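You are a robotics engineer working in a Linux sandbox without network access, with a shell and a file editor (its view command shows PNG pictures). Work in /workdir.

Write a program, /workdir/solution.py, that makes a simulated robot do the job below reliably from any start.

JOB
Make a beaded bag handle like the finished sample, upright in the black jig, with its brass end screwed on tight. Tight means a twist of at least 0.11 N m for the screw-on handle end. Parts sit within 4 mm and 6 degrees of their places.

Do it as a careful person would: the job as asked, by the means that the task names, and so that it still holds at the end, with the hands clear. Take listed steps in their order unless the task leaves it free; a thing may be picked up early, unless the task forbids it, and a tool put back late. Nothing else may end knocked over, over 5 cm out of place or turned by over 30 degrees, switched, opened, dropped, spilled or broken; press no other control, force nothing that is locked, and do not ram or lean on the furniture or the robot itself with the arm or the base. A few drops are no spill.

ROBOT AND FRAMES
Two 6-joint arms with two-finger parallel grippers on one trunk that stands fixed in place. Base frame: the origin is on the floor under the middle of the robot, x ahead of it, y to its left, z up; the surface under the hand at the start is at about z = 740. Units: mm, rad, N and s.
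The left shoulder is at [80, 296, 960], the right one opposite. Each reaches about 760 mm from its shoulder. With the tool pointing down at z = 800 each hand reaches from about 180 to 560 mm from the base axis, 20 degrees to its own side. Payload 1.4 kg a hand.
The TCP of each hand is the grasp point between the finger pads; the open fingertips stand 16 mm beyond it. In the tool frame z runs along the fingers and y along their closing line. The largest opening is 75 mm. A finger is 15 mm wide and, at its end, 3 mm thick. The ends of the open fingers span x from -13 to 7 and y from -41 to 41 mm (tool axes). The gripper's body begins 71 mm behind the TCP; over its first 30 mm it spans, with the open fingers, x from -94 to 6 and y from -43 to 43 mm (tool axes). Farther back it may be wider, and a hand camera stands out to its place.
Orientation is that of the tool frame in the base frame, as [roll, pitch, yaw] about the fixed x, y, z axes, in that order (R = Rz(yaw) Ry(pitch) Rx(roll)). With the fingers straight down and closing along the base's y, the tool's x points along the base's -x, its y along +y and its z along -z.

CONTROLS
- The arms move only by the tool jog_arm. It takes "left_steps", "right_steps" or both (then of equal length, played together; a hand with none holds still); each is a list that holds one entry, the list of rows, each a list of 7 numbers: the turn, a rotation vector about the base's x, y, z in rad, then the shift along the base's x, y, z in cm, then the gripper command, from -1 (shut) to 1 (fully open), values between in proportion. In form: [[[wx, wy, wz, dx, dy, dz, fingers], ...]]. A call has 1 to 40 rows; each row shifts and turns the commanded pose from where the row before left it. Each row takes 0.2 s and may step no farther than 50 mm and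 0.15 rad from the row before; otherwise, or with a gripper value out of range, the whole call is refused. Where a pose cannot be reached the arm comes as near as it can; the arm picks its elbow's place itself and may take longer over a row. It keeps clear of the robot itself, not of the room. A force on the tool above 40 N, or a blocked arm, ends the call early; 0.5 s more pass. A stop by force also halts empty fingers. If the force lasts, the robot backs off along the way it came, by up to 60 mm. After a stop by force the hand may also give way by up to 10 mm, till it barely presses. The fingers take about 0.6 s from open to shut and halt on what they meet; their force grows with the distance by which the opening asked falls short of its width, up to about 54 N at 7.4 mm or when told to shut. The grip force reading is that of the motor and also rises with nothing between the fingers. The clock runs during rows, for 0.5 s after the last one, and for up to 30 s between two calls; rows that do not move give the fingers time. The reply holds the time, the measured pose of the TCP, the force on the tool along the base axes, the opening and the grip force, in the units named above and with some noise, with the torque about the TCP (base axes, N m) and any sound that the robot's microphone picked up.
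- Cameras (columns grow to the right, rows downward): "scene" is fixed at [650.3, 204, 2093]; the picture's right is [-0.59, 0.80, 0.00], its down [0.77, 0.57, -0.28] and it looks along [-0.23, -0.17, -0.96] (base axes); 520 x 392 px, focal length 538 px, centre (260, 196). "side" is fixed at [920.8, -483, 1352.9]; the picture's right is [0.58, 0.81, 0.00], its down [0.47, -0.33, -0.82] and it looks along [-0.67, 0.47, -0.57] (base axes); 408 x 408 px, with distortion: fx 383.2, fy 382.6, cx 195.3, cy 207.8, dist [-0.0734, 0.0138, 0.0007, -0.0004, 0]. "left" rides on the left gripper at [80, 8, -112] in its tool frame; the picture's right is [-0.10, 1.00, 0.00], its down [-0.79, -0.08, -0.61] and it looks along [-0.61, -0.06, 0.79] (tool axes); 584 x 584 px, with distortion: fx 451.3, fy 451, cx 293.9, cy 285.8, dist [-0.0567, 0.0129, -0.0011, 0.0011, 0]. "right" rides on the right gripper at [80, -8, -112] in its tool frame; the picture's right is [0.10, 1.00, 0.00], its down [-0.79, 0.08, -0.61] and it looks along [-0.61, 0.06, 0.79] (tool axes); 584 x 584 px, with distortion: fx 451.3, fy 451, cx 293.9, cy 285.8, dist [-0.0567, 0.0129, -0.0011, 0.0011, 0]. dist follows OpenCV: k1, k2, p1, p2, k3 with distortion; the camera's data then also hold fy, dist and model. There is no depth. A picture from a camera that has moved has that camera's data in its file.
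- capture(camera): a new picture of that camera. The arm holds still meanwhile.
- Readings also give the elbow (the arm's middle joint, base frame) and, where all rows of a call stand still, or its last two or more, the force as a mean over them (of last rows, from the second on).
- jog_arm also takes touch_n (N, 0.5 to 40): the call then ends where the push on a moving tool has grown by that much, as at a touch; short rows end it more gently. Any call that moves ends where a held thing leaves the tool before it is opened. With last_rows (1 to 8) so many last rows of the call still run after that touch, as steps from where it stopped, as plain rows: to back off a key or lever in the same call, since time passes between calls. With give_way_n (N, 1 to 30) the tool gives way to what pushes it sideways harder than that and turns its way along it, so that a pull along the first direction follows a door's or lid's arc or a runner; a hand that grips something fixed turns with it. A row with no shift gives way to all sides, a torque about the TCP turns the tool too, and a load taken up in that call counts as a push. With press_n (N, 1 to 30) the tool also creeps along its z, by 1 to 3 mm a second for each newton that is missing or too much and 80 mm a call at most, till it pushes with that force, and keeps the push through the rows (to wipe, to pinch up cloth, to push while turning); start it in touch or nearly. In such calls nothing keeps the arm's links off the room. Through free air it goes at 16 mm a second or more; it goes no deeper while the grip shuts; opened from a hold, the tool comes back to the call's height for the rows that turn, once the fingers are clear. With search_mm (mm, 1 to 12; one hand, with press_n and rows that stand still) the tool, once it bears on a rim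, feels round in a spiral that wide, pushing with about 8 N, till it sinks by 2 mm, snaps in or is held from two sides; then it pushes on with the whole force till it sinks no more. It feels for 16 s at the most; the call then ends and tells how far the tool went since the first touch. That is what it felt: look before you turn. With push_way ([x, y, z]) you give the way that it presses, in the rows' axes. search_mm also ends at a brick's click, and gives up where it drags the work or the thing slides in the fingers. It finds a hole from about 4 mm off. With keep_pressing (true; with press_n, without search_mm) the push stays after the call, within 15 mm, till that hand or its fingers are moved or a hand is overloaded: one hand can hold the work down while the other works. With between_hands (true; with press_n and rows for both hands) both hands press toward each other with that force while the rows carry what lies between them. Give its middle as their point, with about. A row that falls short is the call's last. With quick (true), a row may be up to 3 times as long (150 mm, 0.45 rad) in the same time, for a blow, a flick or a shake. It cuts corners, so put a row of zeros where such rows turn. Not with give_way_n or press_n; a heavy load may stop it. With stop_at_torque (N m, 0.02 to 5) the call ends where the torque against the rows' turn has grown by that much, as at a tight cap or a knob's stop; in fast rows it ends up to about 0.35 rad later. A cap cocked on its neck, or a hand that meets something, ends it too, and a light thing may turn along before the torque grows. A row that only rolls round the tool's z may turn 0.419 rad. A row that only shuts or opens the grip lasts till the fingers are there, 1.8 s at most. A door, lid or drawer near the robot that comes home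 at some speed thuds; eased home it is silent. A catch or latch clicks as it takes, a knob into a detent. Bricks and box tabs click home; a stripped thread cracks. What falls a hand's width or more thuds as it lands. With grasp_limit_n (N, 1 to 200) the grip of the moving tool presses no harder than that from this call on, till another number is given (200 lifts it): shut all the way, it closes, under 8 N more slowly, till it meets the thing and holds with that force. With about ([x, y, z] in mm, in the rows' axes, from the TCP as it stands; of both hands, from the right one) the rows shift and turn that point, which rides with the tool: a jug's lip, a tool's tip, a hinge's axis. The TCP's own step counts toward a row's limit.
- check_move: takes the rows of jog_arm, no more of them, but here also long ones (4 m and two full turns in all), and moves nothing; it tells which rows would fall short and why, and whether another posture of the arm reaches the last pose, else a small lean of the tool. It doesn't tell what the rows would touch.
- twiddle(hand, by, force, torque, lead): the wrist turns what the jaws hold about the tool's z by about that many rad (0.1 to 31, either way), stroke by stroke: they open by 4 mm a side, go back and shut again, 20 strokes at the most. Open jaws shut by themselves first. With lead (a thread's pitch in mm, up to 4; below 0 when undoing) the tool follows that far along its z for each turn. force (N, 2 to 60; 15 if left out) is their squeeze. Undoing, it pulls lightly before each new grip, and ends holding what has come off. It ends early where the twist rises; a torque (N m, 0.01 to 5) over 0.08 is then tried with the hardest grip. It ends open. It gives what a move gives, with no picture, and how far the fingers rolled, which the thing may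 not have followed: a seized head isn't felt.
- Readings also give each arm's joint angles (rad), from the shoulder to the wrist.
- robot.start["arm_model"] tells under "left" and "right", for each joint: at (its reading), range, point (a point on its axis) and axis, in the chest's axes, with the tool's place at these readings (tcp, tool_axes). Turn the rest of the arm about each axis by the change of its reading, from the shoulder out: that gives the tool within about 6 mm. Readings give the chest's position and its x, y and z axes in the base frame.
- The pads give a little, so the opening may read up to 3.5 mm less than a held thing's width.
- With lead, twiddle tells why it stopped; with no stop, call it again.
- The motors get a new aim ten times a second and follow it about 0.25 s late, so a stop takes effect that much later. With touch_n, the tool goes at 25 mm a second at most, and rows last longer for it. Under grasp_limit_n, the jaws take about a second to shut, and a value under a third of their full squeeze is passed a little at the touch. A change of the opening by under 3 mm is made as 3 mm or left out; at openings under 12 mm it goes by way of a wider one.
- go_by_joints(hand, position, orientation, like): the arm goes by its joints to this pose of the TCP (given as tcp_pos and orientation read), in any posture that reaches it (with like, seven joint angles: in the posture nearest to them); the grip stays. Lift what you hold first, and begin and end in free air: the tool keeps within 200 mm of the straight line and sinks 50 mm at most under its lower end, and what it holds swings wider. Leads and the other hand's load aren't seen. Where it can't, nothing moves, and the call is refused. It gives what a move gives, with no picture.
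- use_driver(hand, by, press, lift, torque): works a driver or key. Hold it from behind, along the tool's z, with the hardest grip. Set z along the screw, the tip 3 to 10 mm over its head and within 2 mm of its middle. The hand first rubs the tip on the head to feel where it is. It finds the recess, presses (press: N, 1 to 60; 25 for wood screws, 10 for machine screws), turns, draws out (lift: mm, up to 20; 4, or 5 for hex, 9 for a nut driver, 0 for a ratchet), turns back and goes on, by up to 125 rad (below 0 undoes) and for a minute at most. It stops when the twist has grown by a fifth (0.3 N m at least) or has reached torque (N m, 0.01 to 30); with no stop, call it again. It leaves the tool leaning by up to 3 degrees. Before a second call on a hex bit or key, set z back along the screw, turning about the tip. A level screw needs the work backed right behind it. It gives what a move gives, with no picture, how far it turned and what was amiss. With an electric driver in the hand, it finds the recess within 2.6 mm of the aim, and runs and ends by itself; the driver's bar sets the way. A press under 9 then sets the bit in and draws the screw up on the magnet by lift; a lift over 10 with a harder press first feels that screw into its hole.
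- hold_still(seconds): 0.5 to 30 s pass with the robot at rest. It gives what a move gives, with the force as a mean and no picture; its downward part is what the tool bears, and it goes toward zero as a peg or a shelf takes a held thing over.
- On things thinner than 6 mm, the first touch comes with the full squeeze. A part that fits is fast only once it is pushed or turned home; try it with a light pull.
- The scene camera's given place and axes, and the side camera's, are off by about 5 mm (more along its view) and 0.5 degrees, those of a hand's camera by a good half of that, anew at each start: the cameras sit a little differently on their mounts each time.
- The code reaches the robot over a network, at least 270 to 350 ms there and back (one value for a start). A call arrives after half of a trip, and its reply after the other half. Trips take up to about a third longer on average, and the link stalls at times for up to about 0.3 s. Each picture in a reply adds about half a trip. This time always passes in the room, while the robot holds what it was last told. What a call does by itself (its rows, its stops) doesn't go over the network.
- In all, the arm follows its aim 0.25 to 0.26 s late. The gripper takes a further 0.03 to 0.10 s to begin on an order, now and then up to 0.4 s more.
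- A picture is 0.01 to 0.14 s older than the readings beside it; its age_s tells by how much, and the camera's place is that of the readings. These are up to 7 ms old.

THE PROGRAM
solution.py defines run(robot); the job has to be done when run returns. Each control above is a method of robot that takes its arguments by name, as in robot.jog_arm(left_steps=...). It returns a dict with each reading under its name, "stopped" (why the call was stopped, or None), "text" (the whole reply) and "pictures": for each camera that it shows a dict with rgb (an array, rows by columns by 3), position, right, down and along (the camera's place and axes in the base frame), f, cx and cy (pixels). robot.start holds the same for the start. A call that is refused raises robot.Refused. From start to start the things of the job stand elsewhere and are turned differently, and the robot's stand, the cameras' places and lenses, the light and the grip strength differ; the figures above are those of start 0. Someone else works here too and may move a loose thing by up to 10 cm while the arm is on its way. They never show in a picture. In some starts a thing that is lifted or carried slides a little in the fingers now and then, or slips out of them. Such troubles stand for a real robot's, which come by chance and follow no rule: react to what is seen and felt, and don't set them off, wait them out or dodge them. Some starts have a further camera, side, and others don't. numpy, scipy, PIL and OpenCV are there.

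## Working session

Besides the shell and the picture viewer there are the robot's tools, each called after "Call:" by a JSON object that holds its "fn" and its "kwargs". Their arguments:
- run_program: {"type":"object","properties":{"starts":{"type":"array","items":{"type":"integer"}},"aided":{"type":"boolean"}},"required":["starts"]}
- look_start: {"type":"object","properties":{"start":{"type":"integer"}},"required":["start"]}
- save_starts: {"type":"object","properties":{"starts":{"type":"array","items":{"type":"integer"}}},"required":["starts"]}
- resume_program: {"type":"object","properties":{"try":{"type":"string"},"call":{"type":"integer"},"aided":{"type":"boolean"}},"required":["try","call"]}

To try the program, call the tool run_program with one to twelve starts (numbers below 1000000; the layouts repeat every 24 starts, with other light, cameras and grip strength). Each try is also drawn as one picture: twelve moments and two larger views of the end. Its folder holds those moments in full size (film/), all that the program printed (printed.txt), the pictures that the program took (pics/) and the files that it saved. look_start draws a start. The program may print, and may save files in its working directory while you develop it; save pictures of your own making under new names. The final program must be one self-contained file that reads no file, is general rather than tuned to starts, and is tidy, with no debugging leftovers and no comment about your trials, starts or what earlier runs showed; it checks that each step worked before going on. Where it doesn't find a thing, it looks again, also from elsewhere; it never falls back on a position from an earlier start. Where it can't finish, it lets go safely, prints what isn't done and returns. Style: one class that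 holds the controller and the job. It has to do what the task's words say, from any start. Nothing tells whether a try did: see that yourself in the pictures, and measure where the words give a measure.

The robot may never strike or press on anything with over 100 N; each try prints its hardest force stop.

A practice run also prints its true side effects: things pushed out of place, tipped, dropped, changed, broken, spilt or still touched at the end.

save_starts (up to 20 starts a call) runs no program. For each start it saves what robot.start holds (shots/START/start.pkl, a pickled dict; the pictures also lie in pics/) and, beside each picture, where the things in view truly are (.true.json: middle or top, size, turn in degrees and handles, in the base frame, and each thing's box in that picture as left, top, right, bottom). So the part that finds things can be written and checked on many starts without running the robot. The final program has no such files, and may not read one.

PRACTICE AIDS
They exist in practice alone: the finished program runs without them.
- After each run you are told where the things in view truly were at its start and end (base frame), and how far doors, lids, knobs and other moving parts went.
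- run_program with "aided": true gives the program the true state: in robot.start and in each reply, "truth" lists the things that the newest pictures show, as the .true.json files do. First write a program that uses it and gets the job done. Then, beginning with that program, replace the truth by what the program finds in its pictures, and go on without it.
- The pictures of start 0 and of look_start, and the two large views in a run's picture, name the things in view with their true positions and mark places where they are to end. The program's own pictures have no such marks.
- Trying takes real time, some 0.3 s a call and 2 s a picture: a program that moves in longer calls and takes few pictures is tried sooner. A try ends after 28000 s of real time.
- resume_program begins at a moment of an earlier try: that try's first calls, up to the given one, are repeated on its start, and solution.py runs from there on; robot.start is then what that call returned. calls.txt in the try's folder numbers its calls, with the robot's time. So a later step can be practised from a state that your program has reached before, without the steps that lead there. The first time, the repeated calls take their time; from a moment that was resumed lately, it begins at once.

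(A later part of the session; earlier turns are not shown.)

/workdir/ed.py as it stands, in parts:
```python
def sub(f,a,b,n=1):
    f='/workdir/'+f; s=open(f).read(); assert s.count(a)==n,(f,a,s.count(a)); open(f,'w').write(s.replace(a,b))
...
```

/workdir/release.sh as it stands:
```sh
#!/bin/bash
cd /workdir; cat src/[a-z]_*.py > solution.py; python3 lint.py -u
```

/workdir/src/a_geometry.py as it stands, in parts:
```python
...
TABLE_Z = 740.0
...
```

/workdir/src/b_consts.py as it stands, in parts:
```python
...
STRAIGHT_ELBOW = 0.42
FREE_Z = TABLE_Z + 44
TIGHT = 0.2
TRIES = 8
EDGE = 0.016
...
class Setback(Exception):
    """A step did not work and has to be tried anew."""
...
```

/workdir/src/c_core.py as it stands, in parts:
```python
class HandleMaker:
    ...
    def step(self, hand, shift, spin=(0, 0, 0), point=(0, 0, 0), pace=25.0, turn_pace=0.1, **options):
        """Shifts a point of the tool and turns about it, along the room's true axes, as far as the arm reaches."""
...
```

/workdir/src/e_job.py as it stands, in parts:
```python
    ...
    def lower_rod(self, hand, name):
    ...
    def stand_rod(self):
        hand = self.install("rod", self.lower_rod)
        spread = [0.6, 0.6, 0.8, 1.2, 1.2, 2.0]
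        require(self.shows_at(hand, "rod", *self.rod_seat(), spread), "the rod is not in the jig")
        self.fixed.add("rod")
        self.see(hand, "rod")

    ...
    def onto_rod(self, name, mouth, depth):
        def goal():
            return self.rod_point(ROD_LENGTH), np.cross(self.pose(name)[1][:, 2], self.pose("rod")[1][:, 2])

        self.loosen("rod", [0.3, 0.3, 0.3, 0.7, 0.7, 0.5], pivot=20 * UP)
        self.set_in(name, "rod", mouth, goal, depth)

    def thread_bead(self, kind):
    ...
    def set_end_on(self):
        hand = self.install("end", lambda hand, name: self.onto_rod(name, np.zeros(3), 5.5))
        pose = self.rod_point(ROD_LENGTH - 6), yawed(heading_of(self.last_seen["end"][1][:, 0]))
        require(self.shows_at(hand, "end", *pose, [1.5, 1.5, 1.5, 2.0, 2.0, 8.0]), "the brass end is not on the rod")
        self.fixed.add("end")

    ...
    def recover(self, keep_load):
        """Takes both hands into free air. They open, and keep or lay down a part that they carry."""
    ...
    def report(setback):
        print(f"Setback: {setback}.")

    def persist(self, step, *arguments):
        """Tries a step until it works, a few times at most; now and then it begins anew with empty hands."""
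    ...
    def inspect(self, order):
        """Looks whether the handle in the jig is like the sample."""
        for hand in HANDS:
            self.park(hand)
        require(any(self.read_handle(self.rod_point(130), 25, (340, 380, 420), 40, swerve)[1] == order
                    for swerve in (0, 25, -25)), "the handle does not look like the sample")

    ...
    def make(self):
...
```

```bash
cd /workdir && cat solution.py | sed -n 800,1200p
```

```text
        return best.share

    def fit_outline(self, view, name, screens, before, information):
        """One search and refinement from the present state: the share of edges, and the information after it."""
        points, normals, rows, twist = self.contour(view, name, screens)
        if len(points) < MIN_POINTS:
            return 0.0, information
        spread = twist @ self.cov @ twist.T
        found = search_outline(view, points, normals, spread, twist @ (before - self.state))
        self.state = before + self.cov @ twist.T @ np.linalg.pinv(spread, 1e-12) @ found
        for window in (4, 3, 2, 2, 2):
            points, normals, rows, _ = self.contour(view, name, screens)
            if len(points) < MIN_POINTS:
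                return 0.0, information
            offsets, strength = find_edges(view, points, normals, window)
            trust = np.clip(strength / EDGE - 0.5, 0, 1) / (1 + (offsets / (0.35 * window)) ** 2) ** 2
            weights = trust * min(1.0, 70 / len(points)) / 0.6 ** 2
            gain = rows.T * weights - np.outer(rows.T @ weights, weights) / (weights.sum() + 1 / SWELL ** 2)
            total = information + gain @ rows
            self.state = self.state + np.linalg.solve(total, gain @ offsets - information @ (self.state - before))
        near = np.abs(offsets) < np.maximum(0.9, 0.35 * view.f / depth(view, points))
        return float(np.mean(near & (strength > EDGE))), total

    def track_fingers(self, view, hand):
        """Fits the outline of a hand's fingers, which tells its own camera's mount and the other one where it is."""
        name = hand + " fingers"
        self.put(name, fingers(self.reading[hand + "_width"]), *self.hand_pose(hand)[:2], [0.02] * 6, hand)
        self.track(view, name, 0.4)
        del self.things[name]

    def see(self, camera, *names):
        """Takes a picture and fits these things to it; returns the names of those that were found."""
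        view = self.look(camera)
        for hand in {self.things[name].hand for name in names} - {None, camera}:
            self.track_fingers(view, hand)
        return {name for name in names if self.track(view, name)}

    # ------------------------------------------------------------ moving

    def jog(self, hand, steps, **options):
        """Plays (shift, turn) steps; tells why the arm stopped early, or None."""
        grip = float(2 * self.opening[hand] / OPEN - 1)
        rows = []
        for shift, spin in steps:
            count = 1 + int(max(np.linalg.norm(shift) / 49, np.linalg.norm(spin) / 0.149))
            rows += [[*map(float, spin / count), *map(float, shift / count / 10), grip]] * count
        for first in range(0, len(rows), 40):
            try:
                self.take_reading(self.robot.jog_arm(**{hand + "_steps": [rows[first:first + 40]]}, **options))
            except self.robot.Refused as refusal:
                raise Setback(f"a move was refused: {refusal}") from refusal
            shortfalls = (why for key, why in self.reading.items() if "out of reach" in key)
            halt = self.reading["stopped"] or next(shortfalls, None)
            if halt:
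                self.lag[hand] = np.zeros(6)
                return halt
        return None

    def set_opening(self, hand, opening, **options):
        self.opening[hand] = opening
        self.jog(hand, [STILL] * 3, **options)
        return self.reading[hand + "_width"]

    def joints_for(self, hand, position, rot, margin=0.03):
        """The joint readings at which the tool truly has a pose, or None where it can't."""
        arm = self.true_arm(hand)
        guess = np.array([0, 0.5, 1.5, 0.5, np.pi / 2, 0])
        guess[0] = np.sign(arm.axes[0, 2]) * heading_of(position - arm.points[0]) * DEG
        q, miss = inverse(arm, position, rot, guess)
        q = q - self.joint_errors(hand, q)[0]
        inside = (q > arm.limits[:, 0] + margin).all() and (q < arm.limits[:, 1] - margin).all()
        return q if miss < 0.5 and inside and q[2] > STRAIGHT_ELBOW else None

    def can_reach(self, hand, position, rot, margin=0.03):
        return self.joints_for(hand, position, rot, margin) is not None

    def follow(self, hand, path, **options):
        """Leads the arm through a list of joint readings that begins with the present ones, making up for friction."""
        at, poses = path[0], []
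        for q in path:
            lag = LAG * [1, self.joint_errors(hand, q)[1][1], 1, 1, 1, 1]
            moves = np.abs(q - at) > 0.25 * lag
            self.lag[hand] = np.where(moves, np.sign(q - at) * lag, self.lag[hand])
            at = np.where(moves, q, at)
            poses.append(forward(self.arms[hand], at + self.lag[hand])[:2])
        steps = [(b[0] - a[0], rotvec(b[1] @ a[1].T)) for a, b in zip(poses, poses[1:])]
        return self.jog(hand, steps + [STILL], **options)

    def held(self, hand):
        return next((name for name, thing in self.things.items() if thing.hand == hand), None)

    def hand_parts(self, hand, opening=None):
        """The pieces of a hand and of what it holds, in the tool frame."""
        parts = fingers(opening or self.reading[hand + "_width"], WHOLE_FINGER) + HAND_BODY + [HAND_CAMERA]
        name = self.held(hand)
        if name:
            base, axes, _ = self.hand_pose(hand)
            position, rot, _ = self.pose(name)
            parts = parts + placed(self.things[name].shape, (position - base) @ axes, axes.T @ rot)
        return parts

    def clear(self, hand, poses, margin, floor=FREE_Z, ignore=None, opening=None):
        """Whether a hand, at each of these poses, stays over a floor and keeps a margin from all that is known."""
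        around = placed(self.hand_parts(other(hand)), *self.hand_pose(other(hand))[:2])
        around += chain(*self.obstacles.values())
        for name, thing in self.things.items():
            if name != ignore and not thing.hand:
                around += placed(thing.shape, *self.pose(name)[:2])
        parts = self.hand_parts(hand, opening)
        return all(own.points[:, 2].min() > floor and all(apart(own, part, margin) for part in around)
                   for pose in poses for own in placed(parts, *pose))

    def joint_path(self, hand, start, goal):
        """Joint readings, a row apart, with all joints turning evenly."""
        poses = [forward(self.arms[hand], q)[:2] for q in np.linspace(start, goal, 9)]
        largest = max(max(np.linalg.norm(b[0] - a[0]) / 36, np.linalg.norm(rotvec(b[1] @ a[1].T)) / 0.12)
                      for a, b in zip(poses, poses[1:]))
        return [start + (goal - start) * share for share in eased(8 * largest)[1:]]

    def travel(self, hand, position, rot):
        """Goes to a pose through free air, raising the arm at the shoulder if need be. Tells if it could."""
        start, goal = self.joints[hand], self.joints_for(hand, position, rot)
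        if goal is None or not self.clear(hand, [(position, rot)], 6.0):
            return False
        arm = self.true_arm(hand)
        for margin in (20.0, 8.0, 0.0):
            for lift in (0.0, 0.15, 0.3, 0.5, 0.8):
                raised = np.array([0, -lift, 0, 0, 0, 0])
                stops = [start, start + raised, goal + raised, goal] if lift else [start, goal]
                path = [start] + [q for a, b in zip(stops, stops[1:]) for q in self.joint_path(hand, a, b)]
                poses = [forward(arm, q + self.joint_errors(hand, q)[0])[:2] for q in path]
                midway = [pose for pose in poses
                          if min(np.linalg.norm(pose[0] - poses[end][0]) for end in (0, -1)) > margin]
                if self.clear(hand, midway, margin):
                    halt = self.follow(hand, path)
                    require(not halt, f"the {hand} arm was stopped on its way: {halt}")
                    return True
        return False

    def step(self, hand, shift, spin=(0, 0, 0), point=(0, 0, 0), pace=25.0, turn_pace=0.1, **options):
        """Shifts a point of the tool and turns about it, along the room's true axes, as far as the arm reaches."""
        arm, path = self.true_arm(hand), [self.joints[hand]]
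        true_q = path[0] + self.joint_errors(hand, path[0])[0]
        position, rot = forward(arm, true_q)[:2]
        for share in eased(max(np.linalg.norm(shift) / pace, np.linalg.norm(spin) / turn_pace))[1:]:
            axes = turn(share * np.asarray(spin)) @ rot
            true_q, miss = inverse(arm, position + share * np.asarray(shift) + (rot - axes) @ point, axes, true_q)
            if miss > 1.0:
                break
            path.append(true_q - self.joint_errors(hand, true_q - self.joint_errors(hand, path[-1])[0])[0])
        return self.follow(hand, path, **options)

    def go(self, hand, position, rot, point=(0, 0, 0), **options):
        """One straight move of a point of the tool to a position."""
        now, axes, _ = self.hand_pose(hand)
        spin = beyond(rotvec(rot @ axes.T), 0.7 * DEG)
        return self.step(hand, position - now - axes @ point, spin, point, **options)

    def viewpoint(self, hand, target, distance, pitch, heading, off_axis=22.0):
        """The tool pose from which its camera sees a target beyond the fingertips."""
        rot = tool_axes(pitch, heading)
        sight = rot @ [-np.sin(off_axis * DEG), 0, np.cos(off_axis * DEG)]
        return target - distance * sight - rot @ self.mounts[hand][0], rot

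    def watch(self, hand, target, choices):
        """Takes a camera to the first free viewpoint out of (distance, pitch, heading) choices. Tells if it could."""
        now, axes, _ = self.hand_pose(hand)
        for choice in choices:
            position, rot = self.viewpoint(hand, target, *choice)
            if np.linalg.norm(position - now) < 12 and np.linalg.norm(rotvec(rot @ axes.T)) < 3 * DEG:
                return True
            if (self.can_reach(hand, position, rot, 0.06) and self.clear(hand, [(position, rot)], 20.0)
                    and self.travel(hand, position, rot)):
                return True
        return False

    def park(self, hand):
        return self.travel(hand, np.array([330.0, 300.0 * SIDE[hand], 1000.0]), tool_axes(70, 0))

    def get_to(self, hand, position, rot):
        """Travels to a pose, for which the other hand makes way if need be."""
        return self.travel(hand, position, rot) or (self.park(other(hand)) and self.travel(hand, position, rot))

    def radial(self, hand, position):
        """The heading from a shoulder to a position."""
        return heading_of(position - self.arms[hand].points[0])

    # ------------------------------------------------------------ finding things

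    def loose(self, kind=None):
        """The names of the things, of one kind or of all, that lie about on the table."""
        return [name for name, thing in self.things.items()
                if not thing.hand and name not in self.fixed and kind in (None, kind_of(name))]

    def forget(self, name):
        self.last_seen[kind_of(name)] = self.pose(name)[:2]
        self.fixed.discard(name)
        del self.things[name]

    def lose(self, name):
        """Forgets a part, and allows that it now lies anywhere and in any way."""
        self.fallen.add(kind_of(name))
        self.forget(name)

    def in_view(self, view, name):
        """The share of a thing's outline that a view shows."""
        position, rot, _ = self.pose(name)
        whole = sum(len(outline(view, position + part.points @ rot.T)[0]) for part in self.things[name].shape)
        return len(self.contour(view, name, self.screens(view, name))[0]) / max(whole, 1)

    def balance(self, view):
        """Works out a view's colours, with the bare wood of the table as their measure."""
        if view.tints is None:
            places = plane(12, TABLE_Z).reshape(-1, 3)
            light = sample(view.light, project(view, places[None]))[0][self.unhidden(view, places, self.screens(view))]
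            warmth = light[:, 0] / (light[:, 2] + 1e-3)
            if (warmth > 1.5).sum() > 40:
                self.table_light[view.hand] = np.median(light[warmth >= np.median(warmth[warmth > 1.5])], 0)
            view.tints = tint((view.light / self.table_light[view.hand] + 1e-3) ** (1 / 2.2))

    def has_its_colour(self, view, name):
        """Whether a thing, as far as a view shows it, has the colour of its kind."""
        self.balance(view)
        position, rot, _ = self.pose(name)
        inside = [0.3 * part.centre + 0.7 * part.points[np.linspace(0, len(part.points) - 1, 40, dtype=int)]
                  for part in self.things[name].shape[:2]]
        inside = np.concatenate(inside) @ rot.T + position
        inside = inside[self.unhidden(view, inside, self.screens(view, name))]
        if len(inside) < MIN_POINTS:
            return True
        return likeness(sample(view.tints, project(view, inside[None])))[colour_of(kind_of(name))].mean() > 0.15

    def try_guess(self, view, name, way):
        """What the estimate would be with a thing that seems to lie so in a view, and how much speaks for that."""
        kind = kind_of(name)
        self.put(name, SHAPES[kind], way.position, way.rot, way.spread, pivot=way.pivot)
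        twist = self.aim(view)
        carried, ray = twist[:3] + np.cross(twist[3:].T, way.patch).T, way.patch - view.position
        link = np.eye(len(self.state))
        link[self.blocks[name, "pose"]][:3] += carried - np.outer(ray / ray[2], carried[2])
        before, score = (self.state, self.cov), 0.0
        self.cov = link @ self.cov @ link.T
        share = self.in_view(view, name) > 0.5 and self.track(view, name, CLEARLY[kind])
        if share and self.has_its_colour(view, name):
            score = share + (hole_depth(view, kind, *self.pose(name)[:2]) if kind in BEADS else 0)
        outcome = SimpleNamespace(score=score, thing=self.things.pop(name), state=self.state, cov=self.cov)
        self.state, self.cov = before
        self.aim(view)
        return outcome

    def adopt(self, name, outcome):
        self.things[name], self.state, self.cov = outcome.thing, outcome.state, outcome.cov

    def discover(self, view, kind, guesses, least=0.0):
        """Enters the things of a kind that a view shows for the first time, each by the best of its guesses."""
        names = [f"{kind} bead {number}" for number in range(1, 30)] if kind in BEADS else [kind]
        for ways in guesses:
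            name = next((name for name in names if name not in self.things), None)
            if name and self.unhidden(view, ways[0].patch[None], self.screens(view))[0]:
                best = max((self.try_guess(view, name, way) for way in ways), key=attrgetter("score"))
                if best.score > least:
                    self.adopt(name, best)
                    self.aim(view)

    def note_rest(self):
        """Keeps the hands off the rod's rest, whose place the rod tells until it has fallen."""
        position, rot, _ = self.pose("rod")
        if "rod" not in self.fallen:
            self.obstacles["rest"] = placed(REST, np.r_[position[:2], ROD_REST_Z], tool_axes(0, heading_of(rot[:, 2])))

    def look_at(self, place, distance, swerve):
        """A view of the table about a place, taken with the hand of that side, or None."""
        hand = HANDS[int(place[1] < 0)]
        if self.opening[hand] < OPEN:
            self.set_opening(hand, OPEN)
        heading = self.radial(hand, place) + swerve
        choices = [(distance * share, pitch, heading, 32) for share in (1, 0.85) for pitch in range(90, 45, -8)]
        choices.sort(key=lambda choice: -choice[0] * np.sin((choice[1] - 32) * DEG))
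        if self.watch(hand, place, choices) or (self.park(other(hand)) and self.watch(hand, place, choices)):
            return self.look(hand)
        return None

    def look_over(self, place, distance, swerve=0, sought=None):
        """Looks at the table about a place, forgets the loose things that have left their places and enters new ones.

        Returns the names of those that it has found where they were."""
        view, seen = self.look_at(place, distance, swerve), set()
        if view is None:
            return seen
        for name in self.loose():
            if within_sight(view, self.pose(name)[0]) and self.in_view(view, name) > 0.55:
                share = self.track(view, name, FAINTLY)
                if not share:
                    self.forget(name)
                elif share > CLEARLY[kind_of(name)] and self.has_its_colour(view, name):
                    seen.add(name)
        self.balance(view)
        for kind in sorted(SHAPES, key=lambda kind: (kind == "white", colour_of(kind) == "brass")):
            if kind not in self.things and (kind in BEADS or kind not in self.fallen):
                self.discover(view, kind, usual_guesses(view, kind))
            if kind == "rod" and kind in self.loose():
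                self.note_rest()
        if sought in self.fallen and not self.loose(sought):
            self.discover(view, sought, fallen_guesses(view, sought), SURELY)
        return seen

    def look_place(self, name):
        position, rot, _ = self.pose(name)
        return position + rot @ GRIPS[kind_of(name)].hold / 2

    def orient(self, name):
        """Lets close views from several sides vote on how a fallen part lies, and forgets it if too few show it."""
        kind, votes, views = kind_of(name), 0.0, 0
        for swerve in (25, -25, 60, -60):
            view = self.look_at(self.look_place(name), 290, swerve)
            if view is not None:
                position, rot, _ = self.pose(name)
                ways = ways_to_lie(kind, position + PATCH_AT[kind] * rot[:, 2], heading_of(rot[:, 2]))
                outcomes = [self.try_guess(view, name, way) for way in ways]
                votes, views = votes + np.array([outcome.score for outcome in outcomes]), views + 1
                self.adopt(name, outcomes[votes.argmax()])
        if np.max(votes) < 0.4 * views:
            self.forget(name)

    def confirm(self, name):
        """Looks closely at a loose thing from two sides, and forgets it unless it is there."""
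        kind, spread, sightings = kind_of(name), [3.0, 3.0, 2.0, 1.0, 1.0, 3.0], 0
        if kind in self.fallen:
            self.orient(name)
            spread = [4.0] * 6
        if name in self.things:
            self.loosen(name, spread, pivot=GRIPS[kind].hold)
        for swerve in (25, -25, 0, 45):
            if name in self.things and sightings < 2:
                sightings += name in self.look_over(self.look_place(name), 290, swerve)
        if name in self.things and not sightings:
            self.forget(name)
        return name in self.things

    def find(self, kind):
        """Returns the name of a loose thing of a kind, for which it searches the table as far as need be."""
        near = self.last_seen[kind][0] if kind in self.last_seen else WORK_SPOT
        for swerve in (0, 30, -30):
            for patch in sorted(PATCHES, key=lambda place: np.linalg.norm(place - near)):
                if not self.loose(kind):
                    self.look_over(patch, 400, swerve, kind)
                for name in self.loose(kind):
                    if name in self.things and self.confirm(name):
                        return name
            self.fallen.add(kind)
        raise Setback(f"found no {kind} part")

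    def get_bearings(self):
        """Finds the jig, and learns the arms' errors by looking at it from several sides."""
        for hand in HANDS:
            self.track_fingers(make_view(hand, self.robot.start["pictures"][hand]), hand)
            self.park(hand)
        for patch in sorted(PATCHES, key=lambda place: np.linalg.norm(place - WORK_SPOT)):
            if "jig" not in self.things:
                self.look_over(patch, 400)
        require("jig" in self.things, "found no jig")
        for hand in HANDS:
            self.park(other(hand))
            seen = 0
            for distance, pitch, heading in ((350, 66, 25), (240, 42, -5), (250, 50, 75), (380, 50, 45)):
                if self.watch(hand, self.pose("jig")[0] + 20 * UP, [(distance, pitch, -SIDE[hand] * heading)]):
                    seen += len(self.see(hand, "jig"))
            require(seen >= 2, f"the {hand} camera does not make out the jig")
        self.fixed.add("jig")

    def read_handle(self, place, radius, distances, pitch, swerve):
        """Looks for a finished handle about a place: the foot of its beads and their kinds, or twice None."""
        hand = HANDS[int(place[1] < 0)]
        heading = self.radial(hand, place) + swerve
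        if not self.watch(hand, place, [(distance, pitch, heading, 30) for distance in distances]):
            return None, None
        view = self.look(hand)
        self.balance(view)
        feet = plane(2.5, TABLE_Z + JIG_HEIGHT - SLOT_DEPTH + ROD_SHOULDER).reshape(-1, 3)
        feet = feet[np.linalg.norm((feet - place)[:, :2], axis=1) < radius]
        for height in (0, STACK[-1] / 2, STACK[-1] + END_COLLAR):
            feet = feet[self.unhidden(view, feet + height * UP, self.screens(view)[:2])] if len(feet) else feet
        return read_column(view, feet) if len(feet) else (None, None)

    def read_sample(self):
        """Finds the sample and returns its beads from the bottom up, as two views agree on them."""
        for place in OUTLOOKS:
            foot, order = self.read_handle(place, 200, (450, 500), 55, 0)
            readings = [order]
            for swerve in (0, 25, -25) if order else ():
                closer, order = self.read_handle(foot + 95 * UP, 50, (340, 380, 420), 40, swerve)
                if order and order in readings:
                    self.obstacles["sample"] = placed(SAMPLE, np.r_[closer[:2], TABLE_Z], np.eye(3))
                    return order
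                readings.append(order)
        raise Setback("could not read the sample")

    # ------------------------------------------------------------ handling parts

    def in_tool(self, name, point):
        """A point of a held thing, in the frame of its hand."""
```

```bash
cd /workdir && cat solution.py | sed -n 1200,1620p
```

```text
        """A point of a held thing, in the frame of its hand."""
        position, rot, _ = self.pose(name)
        base, axes, _ = self.hand_pose(self.things[name].hand)
        return (position + rot @ point - base) @ axes

    def rod_point(self, height):
        position, rot, _ = self.pose("rod")
        return position + height * rot[:, 2]

    def hover_pose(self, kind, grip, height):
        """The tool's pose when it holds a part upright, at a height over where it is to go in."""
        if kind == "rod":
            jig, upright, _ = self.pose("jig")
            foot, rot = jig + JIG_HEIGHT * UP, upright @ tool_axes(grip.pitch, grip.lean)
        else:
            foot = self.rod_point(ROD_LENGTH + (BEADS[kind].height / 2 if kind in BEADS else 0))
            rot = tool_axes(grip.pitch, self.radial(grip.hand, foot))
        return foot + height * UP + GRIPS[kind].hold - rot @ GRIPS[kind].pad, rot

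    def grip_pose(self, name, grip):
        """The tool's pose for a grip on a thing, with the fingertips just over what it lies on."""
        position, rot, _ = self.pose(name)
        way = GRIPS[kind_of(name)]
        axes = rot @ grip.twin @ tool_axes(grip.pitch, grip.lean)
        tcp = position + rot @ way.hold - axes @ way.pad
        ground = TABLE_Z
        if kind_of(name) in BEADS:
            ground = max(ground, position[2] + (self.things[name].shape[0].points @ rot[2]).min())
        tips = min((part.points @ axes[2]).min() for part in fingers(grip.width + 18)) + tcp[2]
        return tcp + max(0.0, ground + 1.5 - tips) * UP, axes, ground

    def grips_on(self, name, more_pitches):
        """The grips on a thing that come from above, the easiest first."""
        kind, (position, rot, _) = kind_of(name), self.pose(name)
        way, grips = GRIPS[kind], []
        for hand, twin, pitch, lean in product(HANDS, way.twins, way.pitches + more_pitches, way.leans):
            lean *= -SIDE[hand]
            axes = rot @ twin @ tool_axes(pitch, lean)
            if axes[2, 2] < -0.5 and abs(axes[2, 1]) < (0.65 if kind == "rod" else 0.2):
                swerve = np.arccos(np.clip(axes[:, 1] @ level(self.radial(hand, position) + 90), -1, 1)) / DEG
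                cost = 0.25 * swerve + 100 * abs(axes[2, 1]) + abs(pitch - 50) - 0.1 * SIDE[hand] * position[1]
                width = np.ptp(SHAPES[kind][-1].points @ tool_axes(pitch, lean)[:, 1])
                grips.append(SimpleNamespace(hand=hand, twin=twin, pitch=pitch, lean=lean, width=width, cost=cost))
        return sorted(grips, key=attrgetter("cost"))

    def choose_grip(self, name):
        """The easiest grip that is free and in reach; if possible one that `suits`, being in reach at the goal too."""
        for suits in (True, False):
            grips = self.grips_on(name, () if suits else ODD_PITCHES)
            for (slack, margin), grip in product(((0.1, 5.0), (0.06, 2.5), (0.02, 0.5)), grips):
                tcp, grip.axes, ground = self.grip_pose(name, grip)
                poses = [(tcp + rise * UP, grip.axes) for rise in (0, 30, 65)]
                goals = [self.hover_pose(kind_of(name), grip, height) for height in (-20, 45) if suits]
                if (all(self.can_reach(grip.hand, *pose, slack) for pose in poses + goals)
                        and self.clear(grip.hand, poses, margin, ground, name, grip.width + 18)):
                    grip.suits = suits
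                    return grip
        raise Setback(f"found no free grip on the {name}")

    def close_in(self, hand, position):
        """Makes up for what the arm has fallen short of a position, by short guarded moves."""
        for _ in range(4):
            now, axes, _ = self.hand_pose(hand)
            miss = position - now
            if abs(miss @ axes[:, 1]) < 1.2 and np.hypot(*miss[:2]) < 2.0 and -1.5 < miss[2] < 2.0:
                return
            require(np.linalg.norm(self.reading[hand + "_force"]) < 12, f"the {hand} hand met something")
            self.step(hand, 0.9 * miss, touch_n=12)
        require(np.linalg.norm(position - self.hand_pose(hand)[0]) < 4, f"the {hand} hand did not get to its place")

    def shut_on(self, hand, name, width):
        """Shuts the fingers, and tells by their opening whether they hold a thing of this width."""
        found = self.set_opening(hand, 0.0, grasp_limit_n=GRIPS[kind_of(name)].force)
        if max(1.5, width - 4.5) < found < width + 2.5:
            self.loosen(name, [1.0, 1.0, 1.0, 1.5, 1.5, 1.5], hand, GRIPS[kind_of(name)].hold)
            self.gripped[hand] = found
        return self.held(hand) == name

    def fetch(self, kind):
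        """Picks up a part, unless a hand still holds it. Returns the hand and the part's name."""
        for hand in HANDS:
            if self.held(hand):
                return hand, self.held(hand)
        name = self.find(kind)
        if kind == "rod":
            self.note_rest()
        grip = self.choose_grip(name)
        hand = grip.hand
        self.things[name].rot, grip.twin = self.things[name].rot @ grip.twin, np.eye(3)
        self.set_opening(hand, grip.width + 18)
        position, rot, _ = self.grip_pose(name, grip)
        require(self.get_to(hand, position + 55 * UP, rot), f"found no way to the {name}")
        for height in (25, 11, 0):
            view = self.look(hand)
            if not self.track(view, name, FAINTLY):
                self.loosen(name, [4.0, 4.0, 3.0, 2.0, 2.0, 6.0], pivot=GRIPS[kind].hold)
                if not self.track(view, name, FAINTLY):
                    self.forget(name)
                    raise Setback(f"the {name} is not where it was")
            position, rot, _ = self.grip_pose(name, grip)
            self.go(hand, position + height * UP, rot, touch_n=15)
        self.close_in(hand, position)
        if not self.shut_on(hand, name, grip.width):
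            self.lose(name)
            raise Setback(f"the fingers did not get hold of the {name}")
        self.grips[hand] = grip
        self.step(hand, 14 * UP, pace=5.0)
        self.step(hand, 50 * UP)
        if not grip.suits:
            self.put_down(hand)
            raise Setback(f"the {name} had to be laid down anew")
        return hand, name

    def put_down(self, hand):
        """Lays what a hand holds on a free spot of the table, turned so that it is easy to take again."""
        name, grip = self.held(hand), self.grips[hand]
        heading = heading_of(grip.axes @ self.hand_pose(hand)[1].T @ self.pose(name)[1][:, 2])
        height = 1.0 - min((part.points @ grip.axes[2]).min() for part in self.hand_parts(hand))
        self.park(other(hand))
        for share, spot in product((1, 0.7, 0.4, 0), SPOTS):
            position, rot = spot + height * UP, yawed(share * wrap(70 - heading)) @ grip.axes
            if (self.can_reach(hand, position, rot, 0.06) and self.clear(hand, [(position, rot)], 25.0, TABLE_Z)
                    and self.travel(hand, position + 55 * UP, rot)):
                self.go(hand, position + 15 * UP, rot, touch_n=15)
                self.go(hand, position, rot, pace=4.0, touch_n=12)
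                self.let_go(hand, grip.width + 18)
                self.step(hand, 60 * UP)
                self.lose(name)
                return
        raise Setback(f"found no place to put the {name} down")

    def still_held(self, hand):
        """Tells whether a hand still has its load, and forgets a load that is gone."""
        name = self.held(hand)
        if name and self.reading[hand + "_width"] < max(1.5, self.gripped[hand] - 5):
            self.forget(name)
        return self.held(hand) is not None

    def gauge(self, name, target, slide):
        """Looks at a held thing and its target with both cameras, allowing that it has slid in the fingers."""
        hand = self.things[name].hand
        for share in (slide, 2.5):
            require(self.still_held(hand), f"the {name} has slipped out of the fingers")
            turns = [10, 6, 4] if name == "rod" else [2, 4, 2]
            self.loosen(name, share * np.array([3.0, 0.8, 3.0, *turns]), hand, GRIPS[kind_of(name)].hold)
            if name in self.see(hand, name, *[target] * (target == "rod")):
                self.see(other(hand), name, target)
                return
        raise Setback(f"lost sight of the {name}")

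    def take_post(self, hand, target, place, number=0):
        """Takes a camera to where it watches the other hand at the jig or the rod; the jig has a second such post."""
        if target == "jig":
            posts = [(distance, 42, -SIDE[hand] * heading)
                     for heading in (52, 78)[number:] for distance in (250, 290, 330, 370)]
        else:
            posts = [(distance, pitch, -SIDE[hand] * 54, 40) for distance in (350, 390) for pitch in (52, 46)]
        if self.opening[hand] < OPEN:
            self.set_opening(hand, OPEN)
        return self.watch(hand, place + 10 * UP, posts)

    def set_in(self, name, target, mouth, goal, depth):
        """Carries a held thing over its target, lines up its point `mouth` and lowers it by `depth` past the goal.

        `goal` gives the place for that point and the turn that the thing still needs."""
        hand = self.things[name].hand
        require(self.still_held(hand), f"the {name} has slipped out of the fingers")
        self.take_post(other(hand), target, goal()[0])
        hover = self.hover_pose(kind_of(name), self.grips[hand], 38)
        require(self.get_to(hand, *hover), f"found no way to carry the {name}")

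        def miss():
            position, rot, _ = self.pose(name)
            return goal()[0] - position - rot @ mouth

        for attempt in range(12):
            if attempt <= (target == "jig"):
                require(self.take_post(other(hand), target, goal()[0], attempt), "found no place to watch from")
            self.gauge(name, target, 0.3 if attempt else 1.0)
            height, spin = 7 if attempt else 20, goal()[1]
            shift = miss() + height * UP
            if attempt > 1:
                if np.hypot(*shift[:2]) < 0.4 + 0.1 * attempt and abs(shift[2]) < 4:
                    break
                shift, spin = shift * [0.9, 0.9, abs(shift[2]) > 3], beyond(spin, 3 * DEG)
            point, axes = self.in_tool(name, mouth), self.hand_pose(hand)[1]
            for share in (1, 0.7, 0.4, 0):
                turned = turn(share * spin) @ axes
                if self.can_reach(hand, goal()[0] + height * UP - turned @ point, turned):
                    break
            self.step(hand, shift, share * beyond(spin, 1.2 * DEG), point)
        else:
            raise Setback(f"could not line up the {name}")
        for push in range(4):
            self.step(hand, miss() * [push > 0, push > 0, 1] - (depth + 1.5) * UP, pace=4.0, touch_n=14)
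            self.gauge(name, target, 0.3)
            require(np.hypot(*miss()[:2]) < 4.0, f"the {name} went past its place")
            if miss()[2] > 0.7 * depth:
                return
            require(np.linalg.norm(self.reading[hand + "_force"]) < 10, f"the {name} does not go in")
        raise Setback(f"the {name} does not go in")

    def let_go(self, hand, opening):
        """Opens the fingers; what they held stays in the room."""
        if self.held(hand):
            self.loosen(self.held(hand), [1.5, 1.5, 1.0, 1.0, 1.0, 3.0])
        self.set_opening(hand, opening)

    def back_off(self, hand):
        """Takes an empty hand level away from the rod, or any hand up from where it is low."""
        position, axes, _ = self.hand_pose(hand)
        by_rod = "jig" in self.things and np.hypot(*(position - self.pose("jig")[0])[:2]) < 45
        if by_rod and not self.held(hand):
            self.step(hand, 15 * UP - 60 * level(heading_of(axes[:, 1]) - 90))
        elif by_rod or position[2] < FREE_Z + 40:
            self.step(hand, max(30, FREE_Z + 50 - position[2]) * UP)

    # ------------------------------------------------------------ the steps of the job

    def install(self, kind, put_in):
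        """Fetches a part and puts it in. Returns the hand, drawn back, once the part has left it in any way."""
        hand, name = self.fetch(kind)
        try:
            put_in(hand, name)
        except Setback as setback:
            if self.still_held(hand):
                raise
            self.report(setback)
        self.let_go(hand, self.grips[hand].width + 20)
        self.back_off(hand)
        if name in self.things:
            self.forget(name)
        return hand

    def shows_at(self, hand, name, position, rot, spread):
        """Whether a part sits at a pose on the jig or the rod, as the other hand sees it, or this one from any side."""
        self.put(name, SHAPES[kind_of(name)], position, rot, spread, pivot=20 * UP * (name == "rod"))
        target = position + 80 * UP * (name == "rod")
        for camera, swerve in ((other(hand), None), (hand, 0), (hand, 35), (hand, -35)):
            heading = self.radial(hand, target) + (swerve or 0)
            if swerve is None or self.watch(hand, target, [(280, pitch, heading) for pitch in (40, 50)]):
                view = self.look(camera)
                if self.track(view, name, 0.45) and (name == "rod" or self.has_its_colour(view, name)):
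                    return True
        self.lose(name)
        return False

    def rod_seat(self):
        position, rot, _ = self.pose("jig")
        return position + (JIG_HEIGHT - SLOT_DEPTH) * UP, rot

    def lower_rod(self, hand, name):
        def goal():
            seat, rot = self.rod_seat()
            return seat + SLOT_DEPTH * UP, rotvec(rot @ self.pose(name)[1].T)

        self.set_in(name, "jig", np.zeros(3), goal, 12)
        for _ in range(3):
            self.step(hand, (self.rod_seat()[0] - self.pose(name)[0]) * UP, pace=4.0, touch_n=12)
            self.let_go(hand, 16.0)
            self.loosen(name, [1.0, 1.0, 6.0, 2.0, 2.0, 3.0], pivot=20 * UP)
            require(name in self.see(other(hand), "jig", name), "lost sight of the rod")
            if self.pose(name)[0][2] < self.rod_seat()[0][2] + 2.0:
                return
            require(self.shut_on(hand, name, self.grips[hand].width), "the fingers did not get hold of the rod")
        raise Setback("the rod does not go down into the jig")

    def stand_rod(self):
        hand = self.install("rod", self.lower_rod)
        spread = [0.6, 0.6, 0.8, 1.2, 1.2, 2.0]
        require(self.shows_at(hand, "rod", *self.rod_seat(), spread), "the rod is not in the jig")
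        self.fixed.add("rod")
        self.see(hand, "rod")

    def stack_top(self):
        return ROD_SHOULDER + sum(BEADS[kind].height for kind in self.stack)

    def onto_rod(self, name, mouth, depth):
        def goal():
            return self.rod_point(ROD_LENGTH), np.cross(self.pose(name)[1][:, 2], self.pose("rod")[1][:, 2])

        self.loosen("rod", [0.3, 0.3, 0.3, 0.7, 0.7, 0.5], pivot=20 * UP)
        self.set_in(name, "rod", mouth, goal, depth)

    def thread_bead(self, kind):
        half = BEADS[kind].height / 2
        seat = self.stack_top() + half

        def slide_down(hand, name):
            self.onto_rod(name, -half * UP, 10)
            self.step(hand, self.rod_point(max(seat + 2, ROD_LENGTH - 82)) - self.pose(name)[0], pace=12.0)

        hand, name = self.install(kind, slide_down), f"{kind} bead on the rod"
        pose = self.rod_point(seat), self.pose("rod")[1]
        require(self.shows_at(hand, name, *pose, [1.2, 1.2, 1.5, 1.5, 1.5, 1.0]), f"there is no {name}")
        del self.things[name]
        self.obstacles.setdefault("stack", []).extend(placed(SHAPES[kind], *pose))
        self.stack.append(kind)

    def set_end_on(self):
        hand = self.install("end", lambda hand, name: self.onto_rod(name, np.zeros(3), 5.5))
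        pose = self.rod_point(ROD_LENGTH - 6), yawed(heading_of(self.last_seen["end"][1][:, 0]))
        require(self.shows_at(hand, "end", *pose, [1.5, 1.5, 1.5, 2.0, 2.0, 8.0]), "the brass end is not on the rod")
        self.fixed.add("end")

    def grip_tab(self, hand, highest):
        """Turns the open hand about the brass end, at most to a heading, and grips its tab, flat or by the edges."""
        way, (position, rot, _) = GRIPS["end"], self.pose("end")
        heading = highest - (highest - heading_of(rot[:, 0])) % 90
        axes = tool_axes(32, heading)
        if np.linalg.norm(self.hand_pose(hand)[0] - position - way.hold) > 25:
            self.set_opening(hand, AJAR)
            require(self.travel(hand, position + way.hold + 45 * UP - axes @ way.pad, axes), "found no way to the tab")
            self.see(hand, "end")
        self.go(hand, self.pose("end")[0] + way.hold, axes, way.pad, turn_pace=0.14)
        if not self.see(hand, "end") | self.see(other(hand), "end"):
            self.loosen("end", [4.0, 4.0, 3.0, 3.0, 3.0, 20.0])
            if not self.see(hand, "end") | self.see(other(hand), "end"):
                self.lose("end")
                raise Setback("the brass end is no longer on the rod")
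        position, rot, _ = self.pose("end")
        self.close_in(hand, position + way.hold - axes @ way.pad)
        width = np.ptp(END[1].points @ np.round(axes[:, 1] @ rot))
        require(self.shut_on(hand, "end", width), "the fingers did not get hold of the tab")

    def turn_end(self, hand, degrees, **options):
        """Turns the brass end clockwise, pressing lightly. Returns why it stopped early, and the twist after it."""
        axis = self.in_tool("end", np.zeros(3))
        halt = self.step(hand, -degrees / 90 * UP, -degrees * DEG * UP, axis, turn_pace=0.1, **options)
        return halt, self.reading[hand + "_torque"][2]

    def screw_on_end(self):
        """Screws the brass end on by quarter turns about the rod, and returns the twist that it took at last."""
        if "end" not in self.fixed:
            self.set_end_on()
        hand, free, tip = "right", [], self.rod_point(ROD_LENGTH)
        lowest = self.radial(hand, tip) - 44
        require(self.take_post(other(hand), "rod", tip), "found no place to watch from")
        for _ in range(60):
            self.grip_tab(hand, lowest + 96)
            heading = heading_of(self.hand_pose(hand)[1][:, 1]) - 90
            halt, twist = self.turn_end(hand, max(heading - lowest, 10), stop_at_torque=TIGHT)
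            idle = np.median(free) if free else 0.05
            for _ in range(3 if halt else 0):
                twist = self.turn_end(hand, 4)[1]
                if twist - idle > TIGHT:
                    break
            self.let_go(hand, AJAR)
            gap = self.pose("end")[0][2] - self.rod_point(self.stack_top())[2]
            if twist - idle > TIGHT and gap < 3.0:
                self.back_off(hand)
                return twist - idle
            free += [twist] * (not halt)
        raise Setback("the brass end does not get tight")

    # ------------------------------------------------------------ the whole job

    def recover(self, keep_load):
        """Takes both hands into free air. They open, and keep or lay down a part that they carry."""
        for hand in HANDS:
            if not self.still_held(hand) or self.held(hand) in self.fixed:
                self.let_go(hand, max(self.opening[hand], AJAR))
            self.back_off(hand)
        for hand in HANDS:
            if self.held(hand) and not keep_load:
                self.put_down(hand)

    @staticmethod
    def report(setback):
        print(f"Setback: {setback}.")

    def persist(self, step, *arguments):
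        """Tries a step until it works, a few times at most; now and then it begins anew with empty hands."""
        for failures in range(TRIES):
            try:
                if failures:
                    self.recover(keep_load=failures % 4 != 0)
                return step(*arguments)
            except Setback as setback:
                self.report(setback)
        raise Setback(f"it failed {TRIES} times")

    def inspect(self, order):
        """Looks whether the handle in the jig is like the sample."""
        for hand in HANDS:
            self.park(hand)
        require(any(self.read_handle(self.rod_point(130), 25, (340, 380, 420), 40, swerve)[1] == order
                    for swerve in (0, 25, -25)), "the handle does not look like the sample")

    def clear_away(self):
        """Leaves both hands empty and clear of the work."""
        self.recover(keep_load=False)
        for hand in HANDS:
            self.park(hand)

    def make(self):
        to_do = ["standing the rod in the jig", "threading the beads", "screwing the end on tight", "the last check"]
        try:
            self.persist(self.get_bearings)
            order = self.persist(self.read_sample)
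            for side in SIDE.values():
                self.persist(self.look_over, np.array([500, 230 * side, TABLE_Z]), 400)
            self.persist(self.stand_rod)
            del to_do[0]
            for kind in order:
                self.persist(self.thread_bead, kind)
            del to_do[0]
            twist = self.persist(self.screw_on_end)
            del to_do[0]
            self.inspect(order)
            print(f"Done: {', '.join(order)}, and the brass end tight with {twist:.2f} N m.")
        except Exception as trouble:
            print(f"Not done: {', '.join(to_do)} ({trouble}).")
        try:
            self.persist(self.clear_away)
        except Setback as setback:
            print(f"Not done: clearing away ({setback}).")


def run(robot):
    HandleMaker(robot).make()
```

```bash
cd /workdir && cat ed.py && grep -n "width + 18\|width + 20" src/*.py && python3 - <<'EOF'
from ed import sub
import re
f='src/e_job.py'
s=open(f).read()
s=s.replace("width + 18","width + CLEARANCE").replace("width + 20","width + CLEARANCE + 2")
open(f,'w').write(s)
sub('src/b_consts.py',"FREE_Z = TABLE_Z + 44\n","FREE_Z = TABLE_Z + 44\nCLEARANCE = 18.0\n")
sub(f,'''        for failures in range(TRIES):
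            try:
                if failures:
                    self.recover(keep_load=failures % 4 != 0)
                return step(*arguments)
            except Setback as setback:
                self.report(setback)
        raise Setback(f"it failed {TRIES} times")
''','''        for failures in count():
            try:
                if failures:
                    self.recover(keep_load=failures % 4 != 0)
                return step(*arguments)
            except Setback as setback:
                if failures + 1 == TRIES:
                    raise
                self.report(setback)
''')
sub(f,"            self.inspect(order)\n","            self.persist(self.inspect, order)\n")
EOF
grep -n "count" src/*.py
```

```text
def sub(f,a,b,n=1):
    f='/workdir/'+f; s=open(f).read(); assert s.count(a)==n,(f,a,s.count(a)); open(f,'w').write(s.replace(a,b))
def swap(f,a,b,new):
    f='/workdir/'+f; s=open(f).read(); i=s.index(a); j=s.index(b,i+1); open(f,'w').write(s[:i]+new+s[j:])
src/e_job.py:33:        tips = min((part.points @ axes[2]).min() for part in fingers(grip.width + 18)) + tcp[2]
src/e_job.py:59:                        and self.clear(grip.hand, poses, margin, ground, name, grip.width + 18)):
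src/e_job.py:94:        self.set_opening(hand, grip.width + 18)
src/e_job.py:130:                self.let_go(hand, grip.width + 18)
src/e_job.py:233:        self.let_go(hand, self.grips[hand].width + 20)
src/a_geometry.py:204:# Corners of one finger in the tool frame, with y counted outward from its pad.
src/b_consts.py:25:# The share of its outline that has to lie on edges for a thing to count as still there, as found where it
src/b_consts.py:72:    count = int(np.ceil(full_steps))
src/b_consts.py:73:    if count <= 1:
src/b_consts.py:75:    speeds = np.r_[0.25, 0.65, np.ones(count - 1), 0.65, 0.25]
src/c_core.py:247:            count = 1 + int(max(np.linalg.norm(shift) / 49, np.linalg.norm(spin) / 0.149))
src/c_core.py:248:            rows += [[*map(float, spin / count), *map(float, shift / count / 10), grip]] * count
src/e_job.py:378:        for failures in count():
```

```bash
cd /workdir && python3 - <<'EOF'
from ed import sub
f='src/e_job.py'
sub(f,"for failures in count():","for failures in range(TRIES):")
sub(f,'''    def stand_rod(self):
''','''    def stand_rod(self):
        """Stands the rod in the jig, tab down, and looks whether it is there."""
''')
sub(f,'''    def lower_rod(self, hand, name):
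''','''    def lower_rod(self, hand, name):
        """Sets the rod's tab into the slot and lets it sink to the bottom, gripping anew where it sticks."""
''')
sub(f,'''    def thread_bead(self, kind):
''','''    def thread_bead(self, kind):
        """Threads a bead of a kind on the rod, and looks whether it lies on top of the others."""
''')
sub(f,'''    def set_end_on(self):
''','''    def set_end_on(self):
        """Sets the brass end on the rod's tip, and looks whether it stays there."""
''')
sub(f,'''    def onto_rod(self, name, mouth, depth):
''','''    def onto_rod(self, name, mouth, depth):
        """Lowers a held part, whose hole opens at its point `mouth`, by a depth over the rod's tip."""
''')
sub(f,'''    def make(self):
''','''    def make(self):
        """Does the job step by step, prints how far it got, and clears away."""
''')
sub('src/b_consts.py',"CLEARANCE = 18.0\n","# By how much the fingers open beyond the width of a part.\nCLEARANCE = 18.0\n")
EOF
sed -n 14,32p src/b_consts.py; ./release.sh; awk 'length>120' solution.py | head; grep -n -B3 -A3 "^# ------.* colours\|^# ------.* settings" solution.py
```

```text
}
# By how much friction keeps each joint behind its command; at the shoulder it grows with the load.
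LAG = np.array([0.11, 0.265, 0.15, 0.15, 0.14, 0.16]) * DEG
STRAIGHT_ELBOW = 0.42
FREE_Z = TABLE_Z + 44
# By how much the fingers open beyond the width of a part.
CLEARANCE = 18.0
TIGHT = 0.2
TRIES = 8
EDGE = 0.016
SWELL = 0.8
MIN_POINTS = 12
# The share of its outline that has to lie on edges for a thing to count as still there, as found where it
# belongs, and as found in any pose.
FAINTLY = 0.35
CLEARLY = {"jig": 0.5, "rod": 0.62, "end": 0.68, **dict.fromkeys(BEADS, 0.45)}
SURELY = 0.7

# How to hold each part: its point `hold` comes to the point `pad` of the tool, whose axes in the part's frame
unused __init__
long lines []
lint done
371-
372-
373-
374:# ---------------------------------------------------------------- colours
375-
376-# Red, green and blue as the cameras show them, relative to the table top.
377-COLOURS = {
--
520-        top -= heights[last[top, foot]]
521-    return feet[foot], order
522-
523:# ---------------------------------------------------------------- settings
524-
525-STILL = (np.zeros(3), np.zeros(3))
526-WORK_SPOT = np.array([550.0, 0.0, 760.0])
```

```bash
cd /workdir && python3 - <<'EOF'
from ed import sub
f='src/b_consts.py'
sub(f,'''STRAIGHT_ELBOW = 0.42
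FREE_Z = TABLE_Z + 44
# By how much the fingers open beyond the width of a part.
CLEARANCE = 18.0
TIGHT = 0.2
TRIES = 8
EDGE = 0.016
SWELL = 0.8
MIN_POINTS = 12
''','''STRAIGHT_ELBOW = 0.42
# The height that a travelling hand stays above, and by how much its fingers open beyond a part's width.
FREE_Z = TABLE_Z + 44
CLEARANCE = 18.0
# The twist (N m), beyond that of free turning, at which the brass end is tight with a good margin.
TIGHT = 0.2
TRIES = 8
# The least strength of an edge, by how many pixels blur may swell an outline, and the fewest points that it needs.
EDGE = 0.016
SWELL = 0.8
MIN_POINTS = 12
''')
# even spacing between the parts
for name in ('a_geometry','a_geometry_colours'):
    p=f'/workdir/src/{name}.py'; s=open(p).read().strip('\n')+'\n\n\n'; open(p,'w').write(s)
for name in ('b_consts',):
    p=f'/workdir/src/{name}.py'; s=open(p).read().lstrip('\n'); open(p,'w').write(s)
EOF
./release.sh; grep -n -B3 -A3 "^# ------.* colours\|^# ------.* settings" solution.py; python3 -c "import solution"; cp -r src src_bak_ctx8; cp solution.py release_ctx8a.py; df -h /workdir | tail -1
```

```text
unused __init__
long lines []
lint done
370-    return root @ best[0]
371-
372-
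373:# ---------------------------------------------------------------- colours
374-
375-# Red, green and blue as the cameras show them, relative to the table top.
376-COLOURS = {
--
520-    return feet[foot], order
521-
522-
523:# ---------------------------------------------------------------- settings
524-
525-STILL = (np.zeros(3), np.zeros(3))
526-WORK_SPOT = np.array([550.0, 0.0, 760.0])
/dev/vda        252G   21G   61G  26% /
```

Call:
{"fn": "run_program", "kwargs": {"starts": [1024,1025]}}

```text
start 1024: the program ran to its end; ended at 1166 s after 619 calls; force stops 0; side effects: none; picture: runs/038_start1024/film.png
truly, at the start (base frame, mm): handle rod middle [515.0, -236.0, 766.0], turned 176.0 degrees; small round bead middle [478.0, 172.0, 759.0], turned -76.0 degrees; drum bead middle [393.0, 265.0, 757.0], turned -76.0 degrees; round bead middle [550.0, 134.0, 760.0], turned -76.0 degrees; barrel bead middle [433.0, 105.0, 760.0], turned -76.0 degrees; large round bead middle [523.0, 240.0, 763.0], turned -76.0 degrees; barrel bead middle [452.0, 279.0, 760.0], turned -76.0 degrees; round bead middle [407.0, 211.0, 760.0], turned -76.0 degrees; drum bead middle [491.0, 119.0, 757.0], turned -76.0 degrees; small round bead middle [510.0, 294.0, 759.0], turned -76.0 degrees; screw-on handle end middle [684.0, -210.0, 759.0], turned -125.0 degrees; rod rest middle [515.0, -229.0, 755.0], turned -94.0 degrees; disc bead middle [420.0, 158.0, 755.0], turned -76.0 degrees; bicone bead middle [465.0, 226.0, 760.0], turned -76.0 degrees; bead board middle [471.0, 199.0, 748.0], turned -76.0 degrees
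truly, at the end (base frame, mm): handle rod middle [550.0, -1.0, 859.0], turned 88.0 degrees; small round bead middle [550.0, -1.0, 793.0], turned -104.0 degrees; drum bead middle [551.0, -1.0, 930.0], turned -101.0 degrees; round bead middle [550.0, 0.0, 827.0], turned -75.0 degrees; barrel bead middle [550.0, 0.0, 847.0], turned -80.0 degrees; large round bead middle [550.0, 0.0, 870.0], turned -102.0 degrees; barrel bead middle [550.0, -1.0, 892.0], turned -110.0 degrees; round bead middle [551.0, -1.0, 912.0], turned -103.0 degrees; drum bead middle [550.0, 0.0, 809.0], turned -79.0 degrees; small round bead middle [551.0, -1.0, 946.0], turned -103.0 degrees; screw-on handle end middle [550.0, -1.0, 975.0], turned -100.0 degrees; bicone bead middle [464.0, 226.0, 760.0], turned -76.0 degrees; disc bead middle [419.0, 158.0, 755.0], turned -76.0 degrees; bead board middle [470.0, 200.0, 748.0], turned -76.0 degrees; rod rest middle [515.0, -229.0, 755.0], turned -94.0 degrees
Done: brown, teal, white, pink, orange, pink, white, teal, brown, and the brass end tight with 0.25 N m.

start 1025: the program ran to its end; ended at 1217 s after 619 calls; force stops 0; side effects: none; picture: runs/038_start1025/film.png
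truly, at the start (base frame, mm): handle rod middle [370.0, -181.0, 766.0], turned -167.0 degrees; small round bead middle [493.0, 221.0, 759.0], turned -111.0 degrees; drum bead middle [476.0, 345.0, 757.0], turned -111.0 degrees; round bead middle [530.0, 148.0, 760.0], turned -111.0 degrees; barrel bead middle [418.0, 191.0, 760.0], turned -111.0 degrees; large round bead middle [569.0, 251.0, 763.0], turned -111.0 degrees; barrel bead middle [532.0, 324.0, 760.0], turned -111.0 degrees; round bead middle [457.0, 293.0, 760.0], turned -111.0 degrees; drum bead middle [474.0, 169.0, 757.0], turned -111.0 degrees; small round bead middle [588.0, 302.0, 759.0], turned -111.0 degrees; screw-on handle end middle [660.0, -161.0, 759.0], turned -108.0 degrees; rod rest middle [368.0, -174.0, 755.0], turned -77.0 degrees; disc bead middle [437.0, 242.0, 755.0], turned -111.0 degrees; bicone bead middle [513.0, 272.0, 760.0], turned -111.0 degrees; bead board middle [503.0, 246.0, 748.0], turned -111.0 degrees
truly, at the end (base frame, mm): handle rod middle [550.0, 0.0, 859.0], turned 89.0 degrees; small round bead middle [550.0, 0.0, 793.0], turned -149.0 degrees; drum bead middle [550.0, -1.0, 930.0], turned -152.0 degrees; round bead middle [550.0, -1.0, 827.0], turned -127.0 degrees; barrel bead middle [550.0, 0.0, 847.0], turned -127.0 degrees; large round bead middle [550.0, 0.0, 870.0], turned -148.0 degrees; barrel bead middle [551.0, 0.0, 892.0], turned -147.0 degrees; round bead middle [550.0, -1.0, 912.0], turned -148.0 degrees; drum bead middle [551.0, -1.0, 809.0], turned -124.0 degrees; small round bead middle [550.0, -1.0, 946.0], turned -151.0 degrees; screw-on handle end middle [550.0, 0.0, 975.0], turned -105.0 degrees; disc bead middle [437.0, 242.0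, 755.0], turned -111.0 degrees; rod rest middle [369.0, -174.0, 755.0], turned -77.0 degrees; bicone bead middle [513.0, 272.0, 760.0], turned -111.0 degrees; bead board middle [503.0, 247.0, 748.0], turned -111.0 degrees
Done: brown, teal, white, pink, orange, pink, white, teal, brown, and the brass end tight with 0.24 N m.
```

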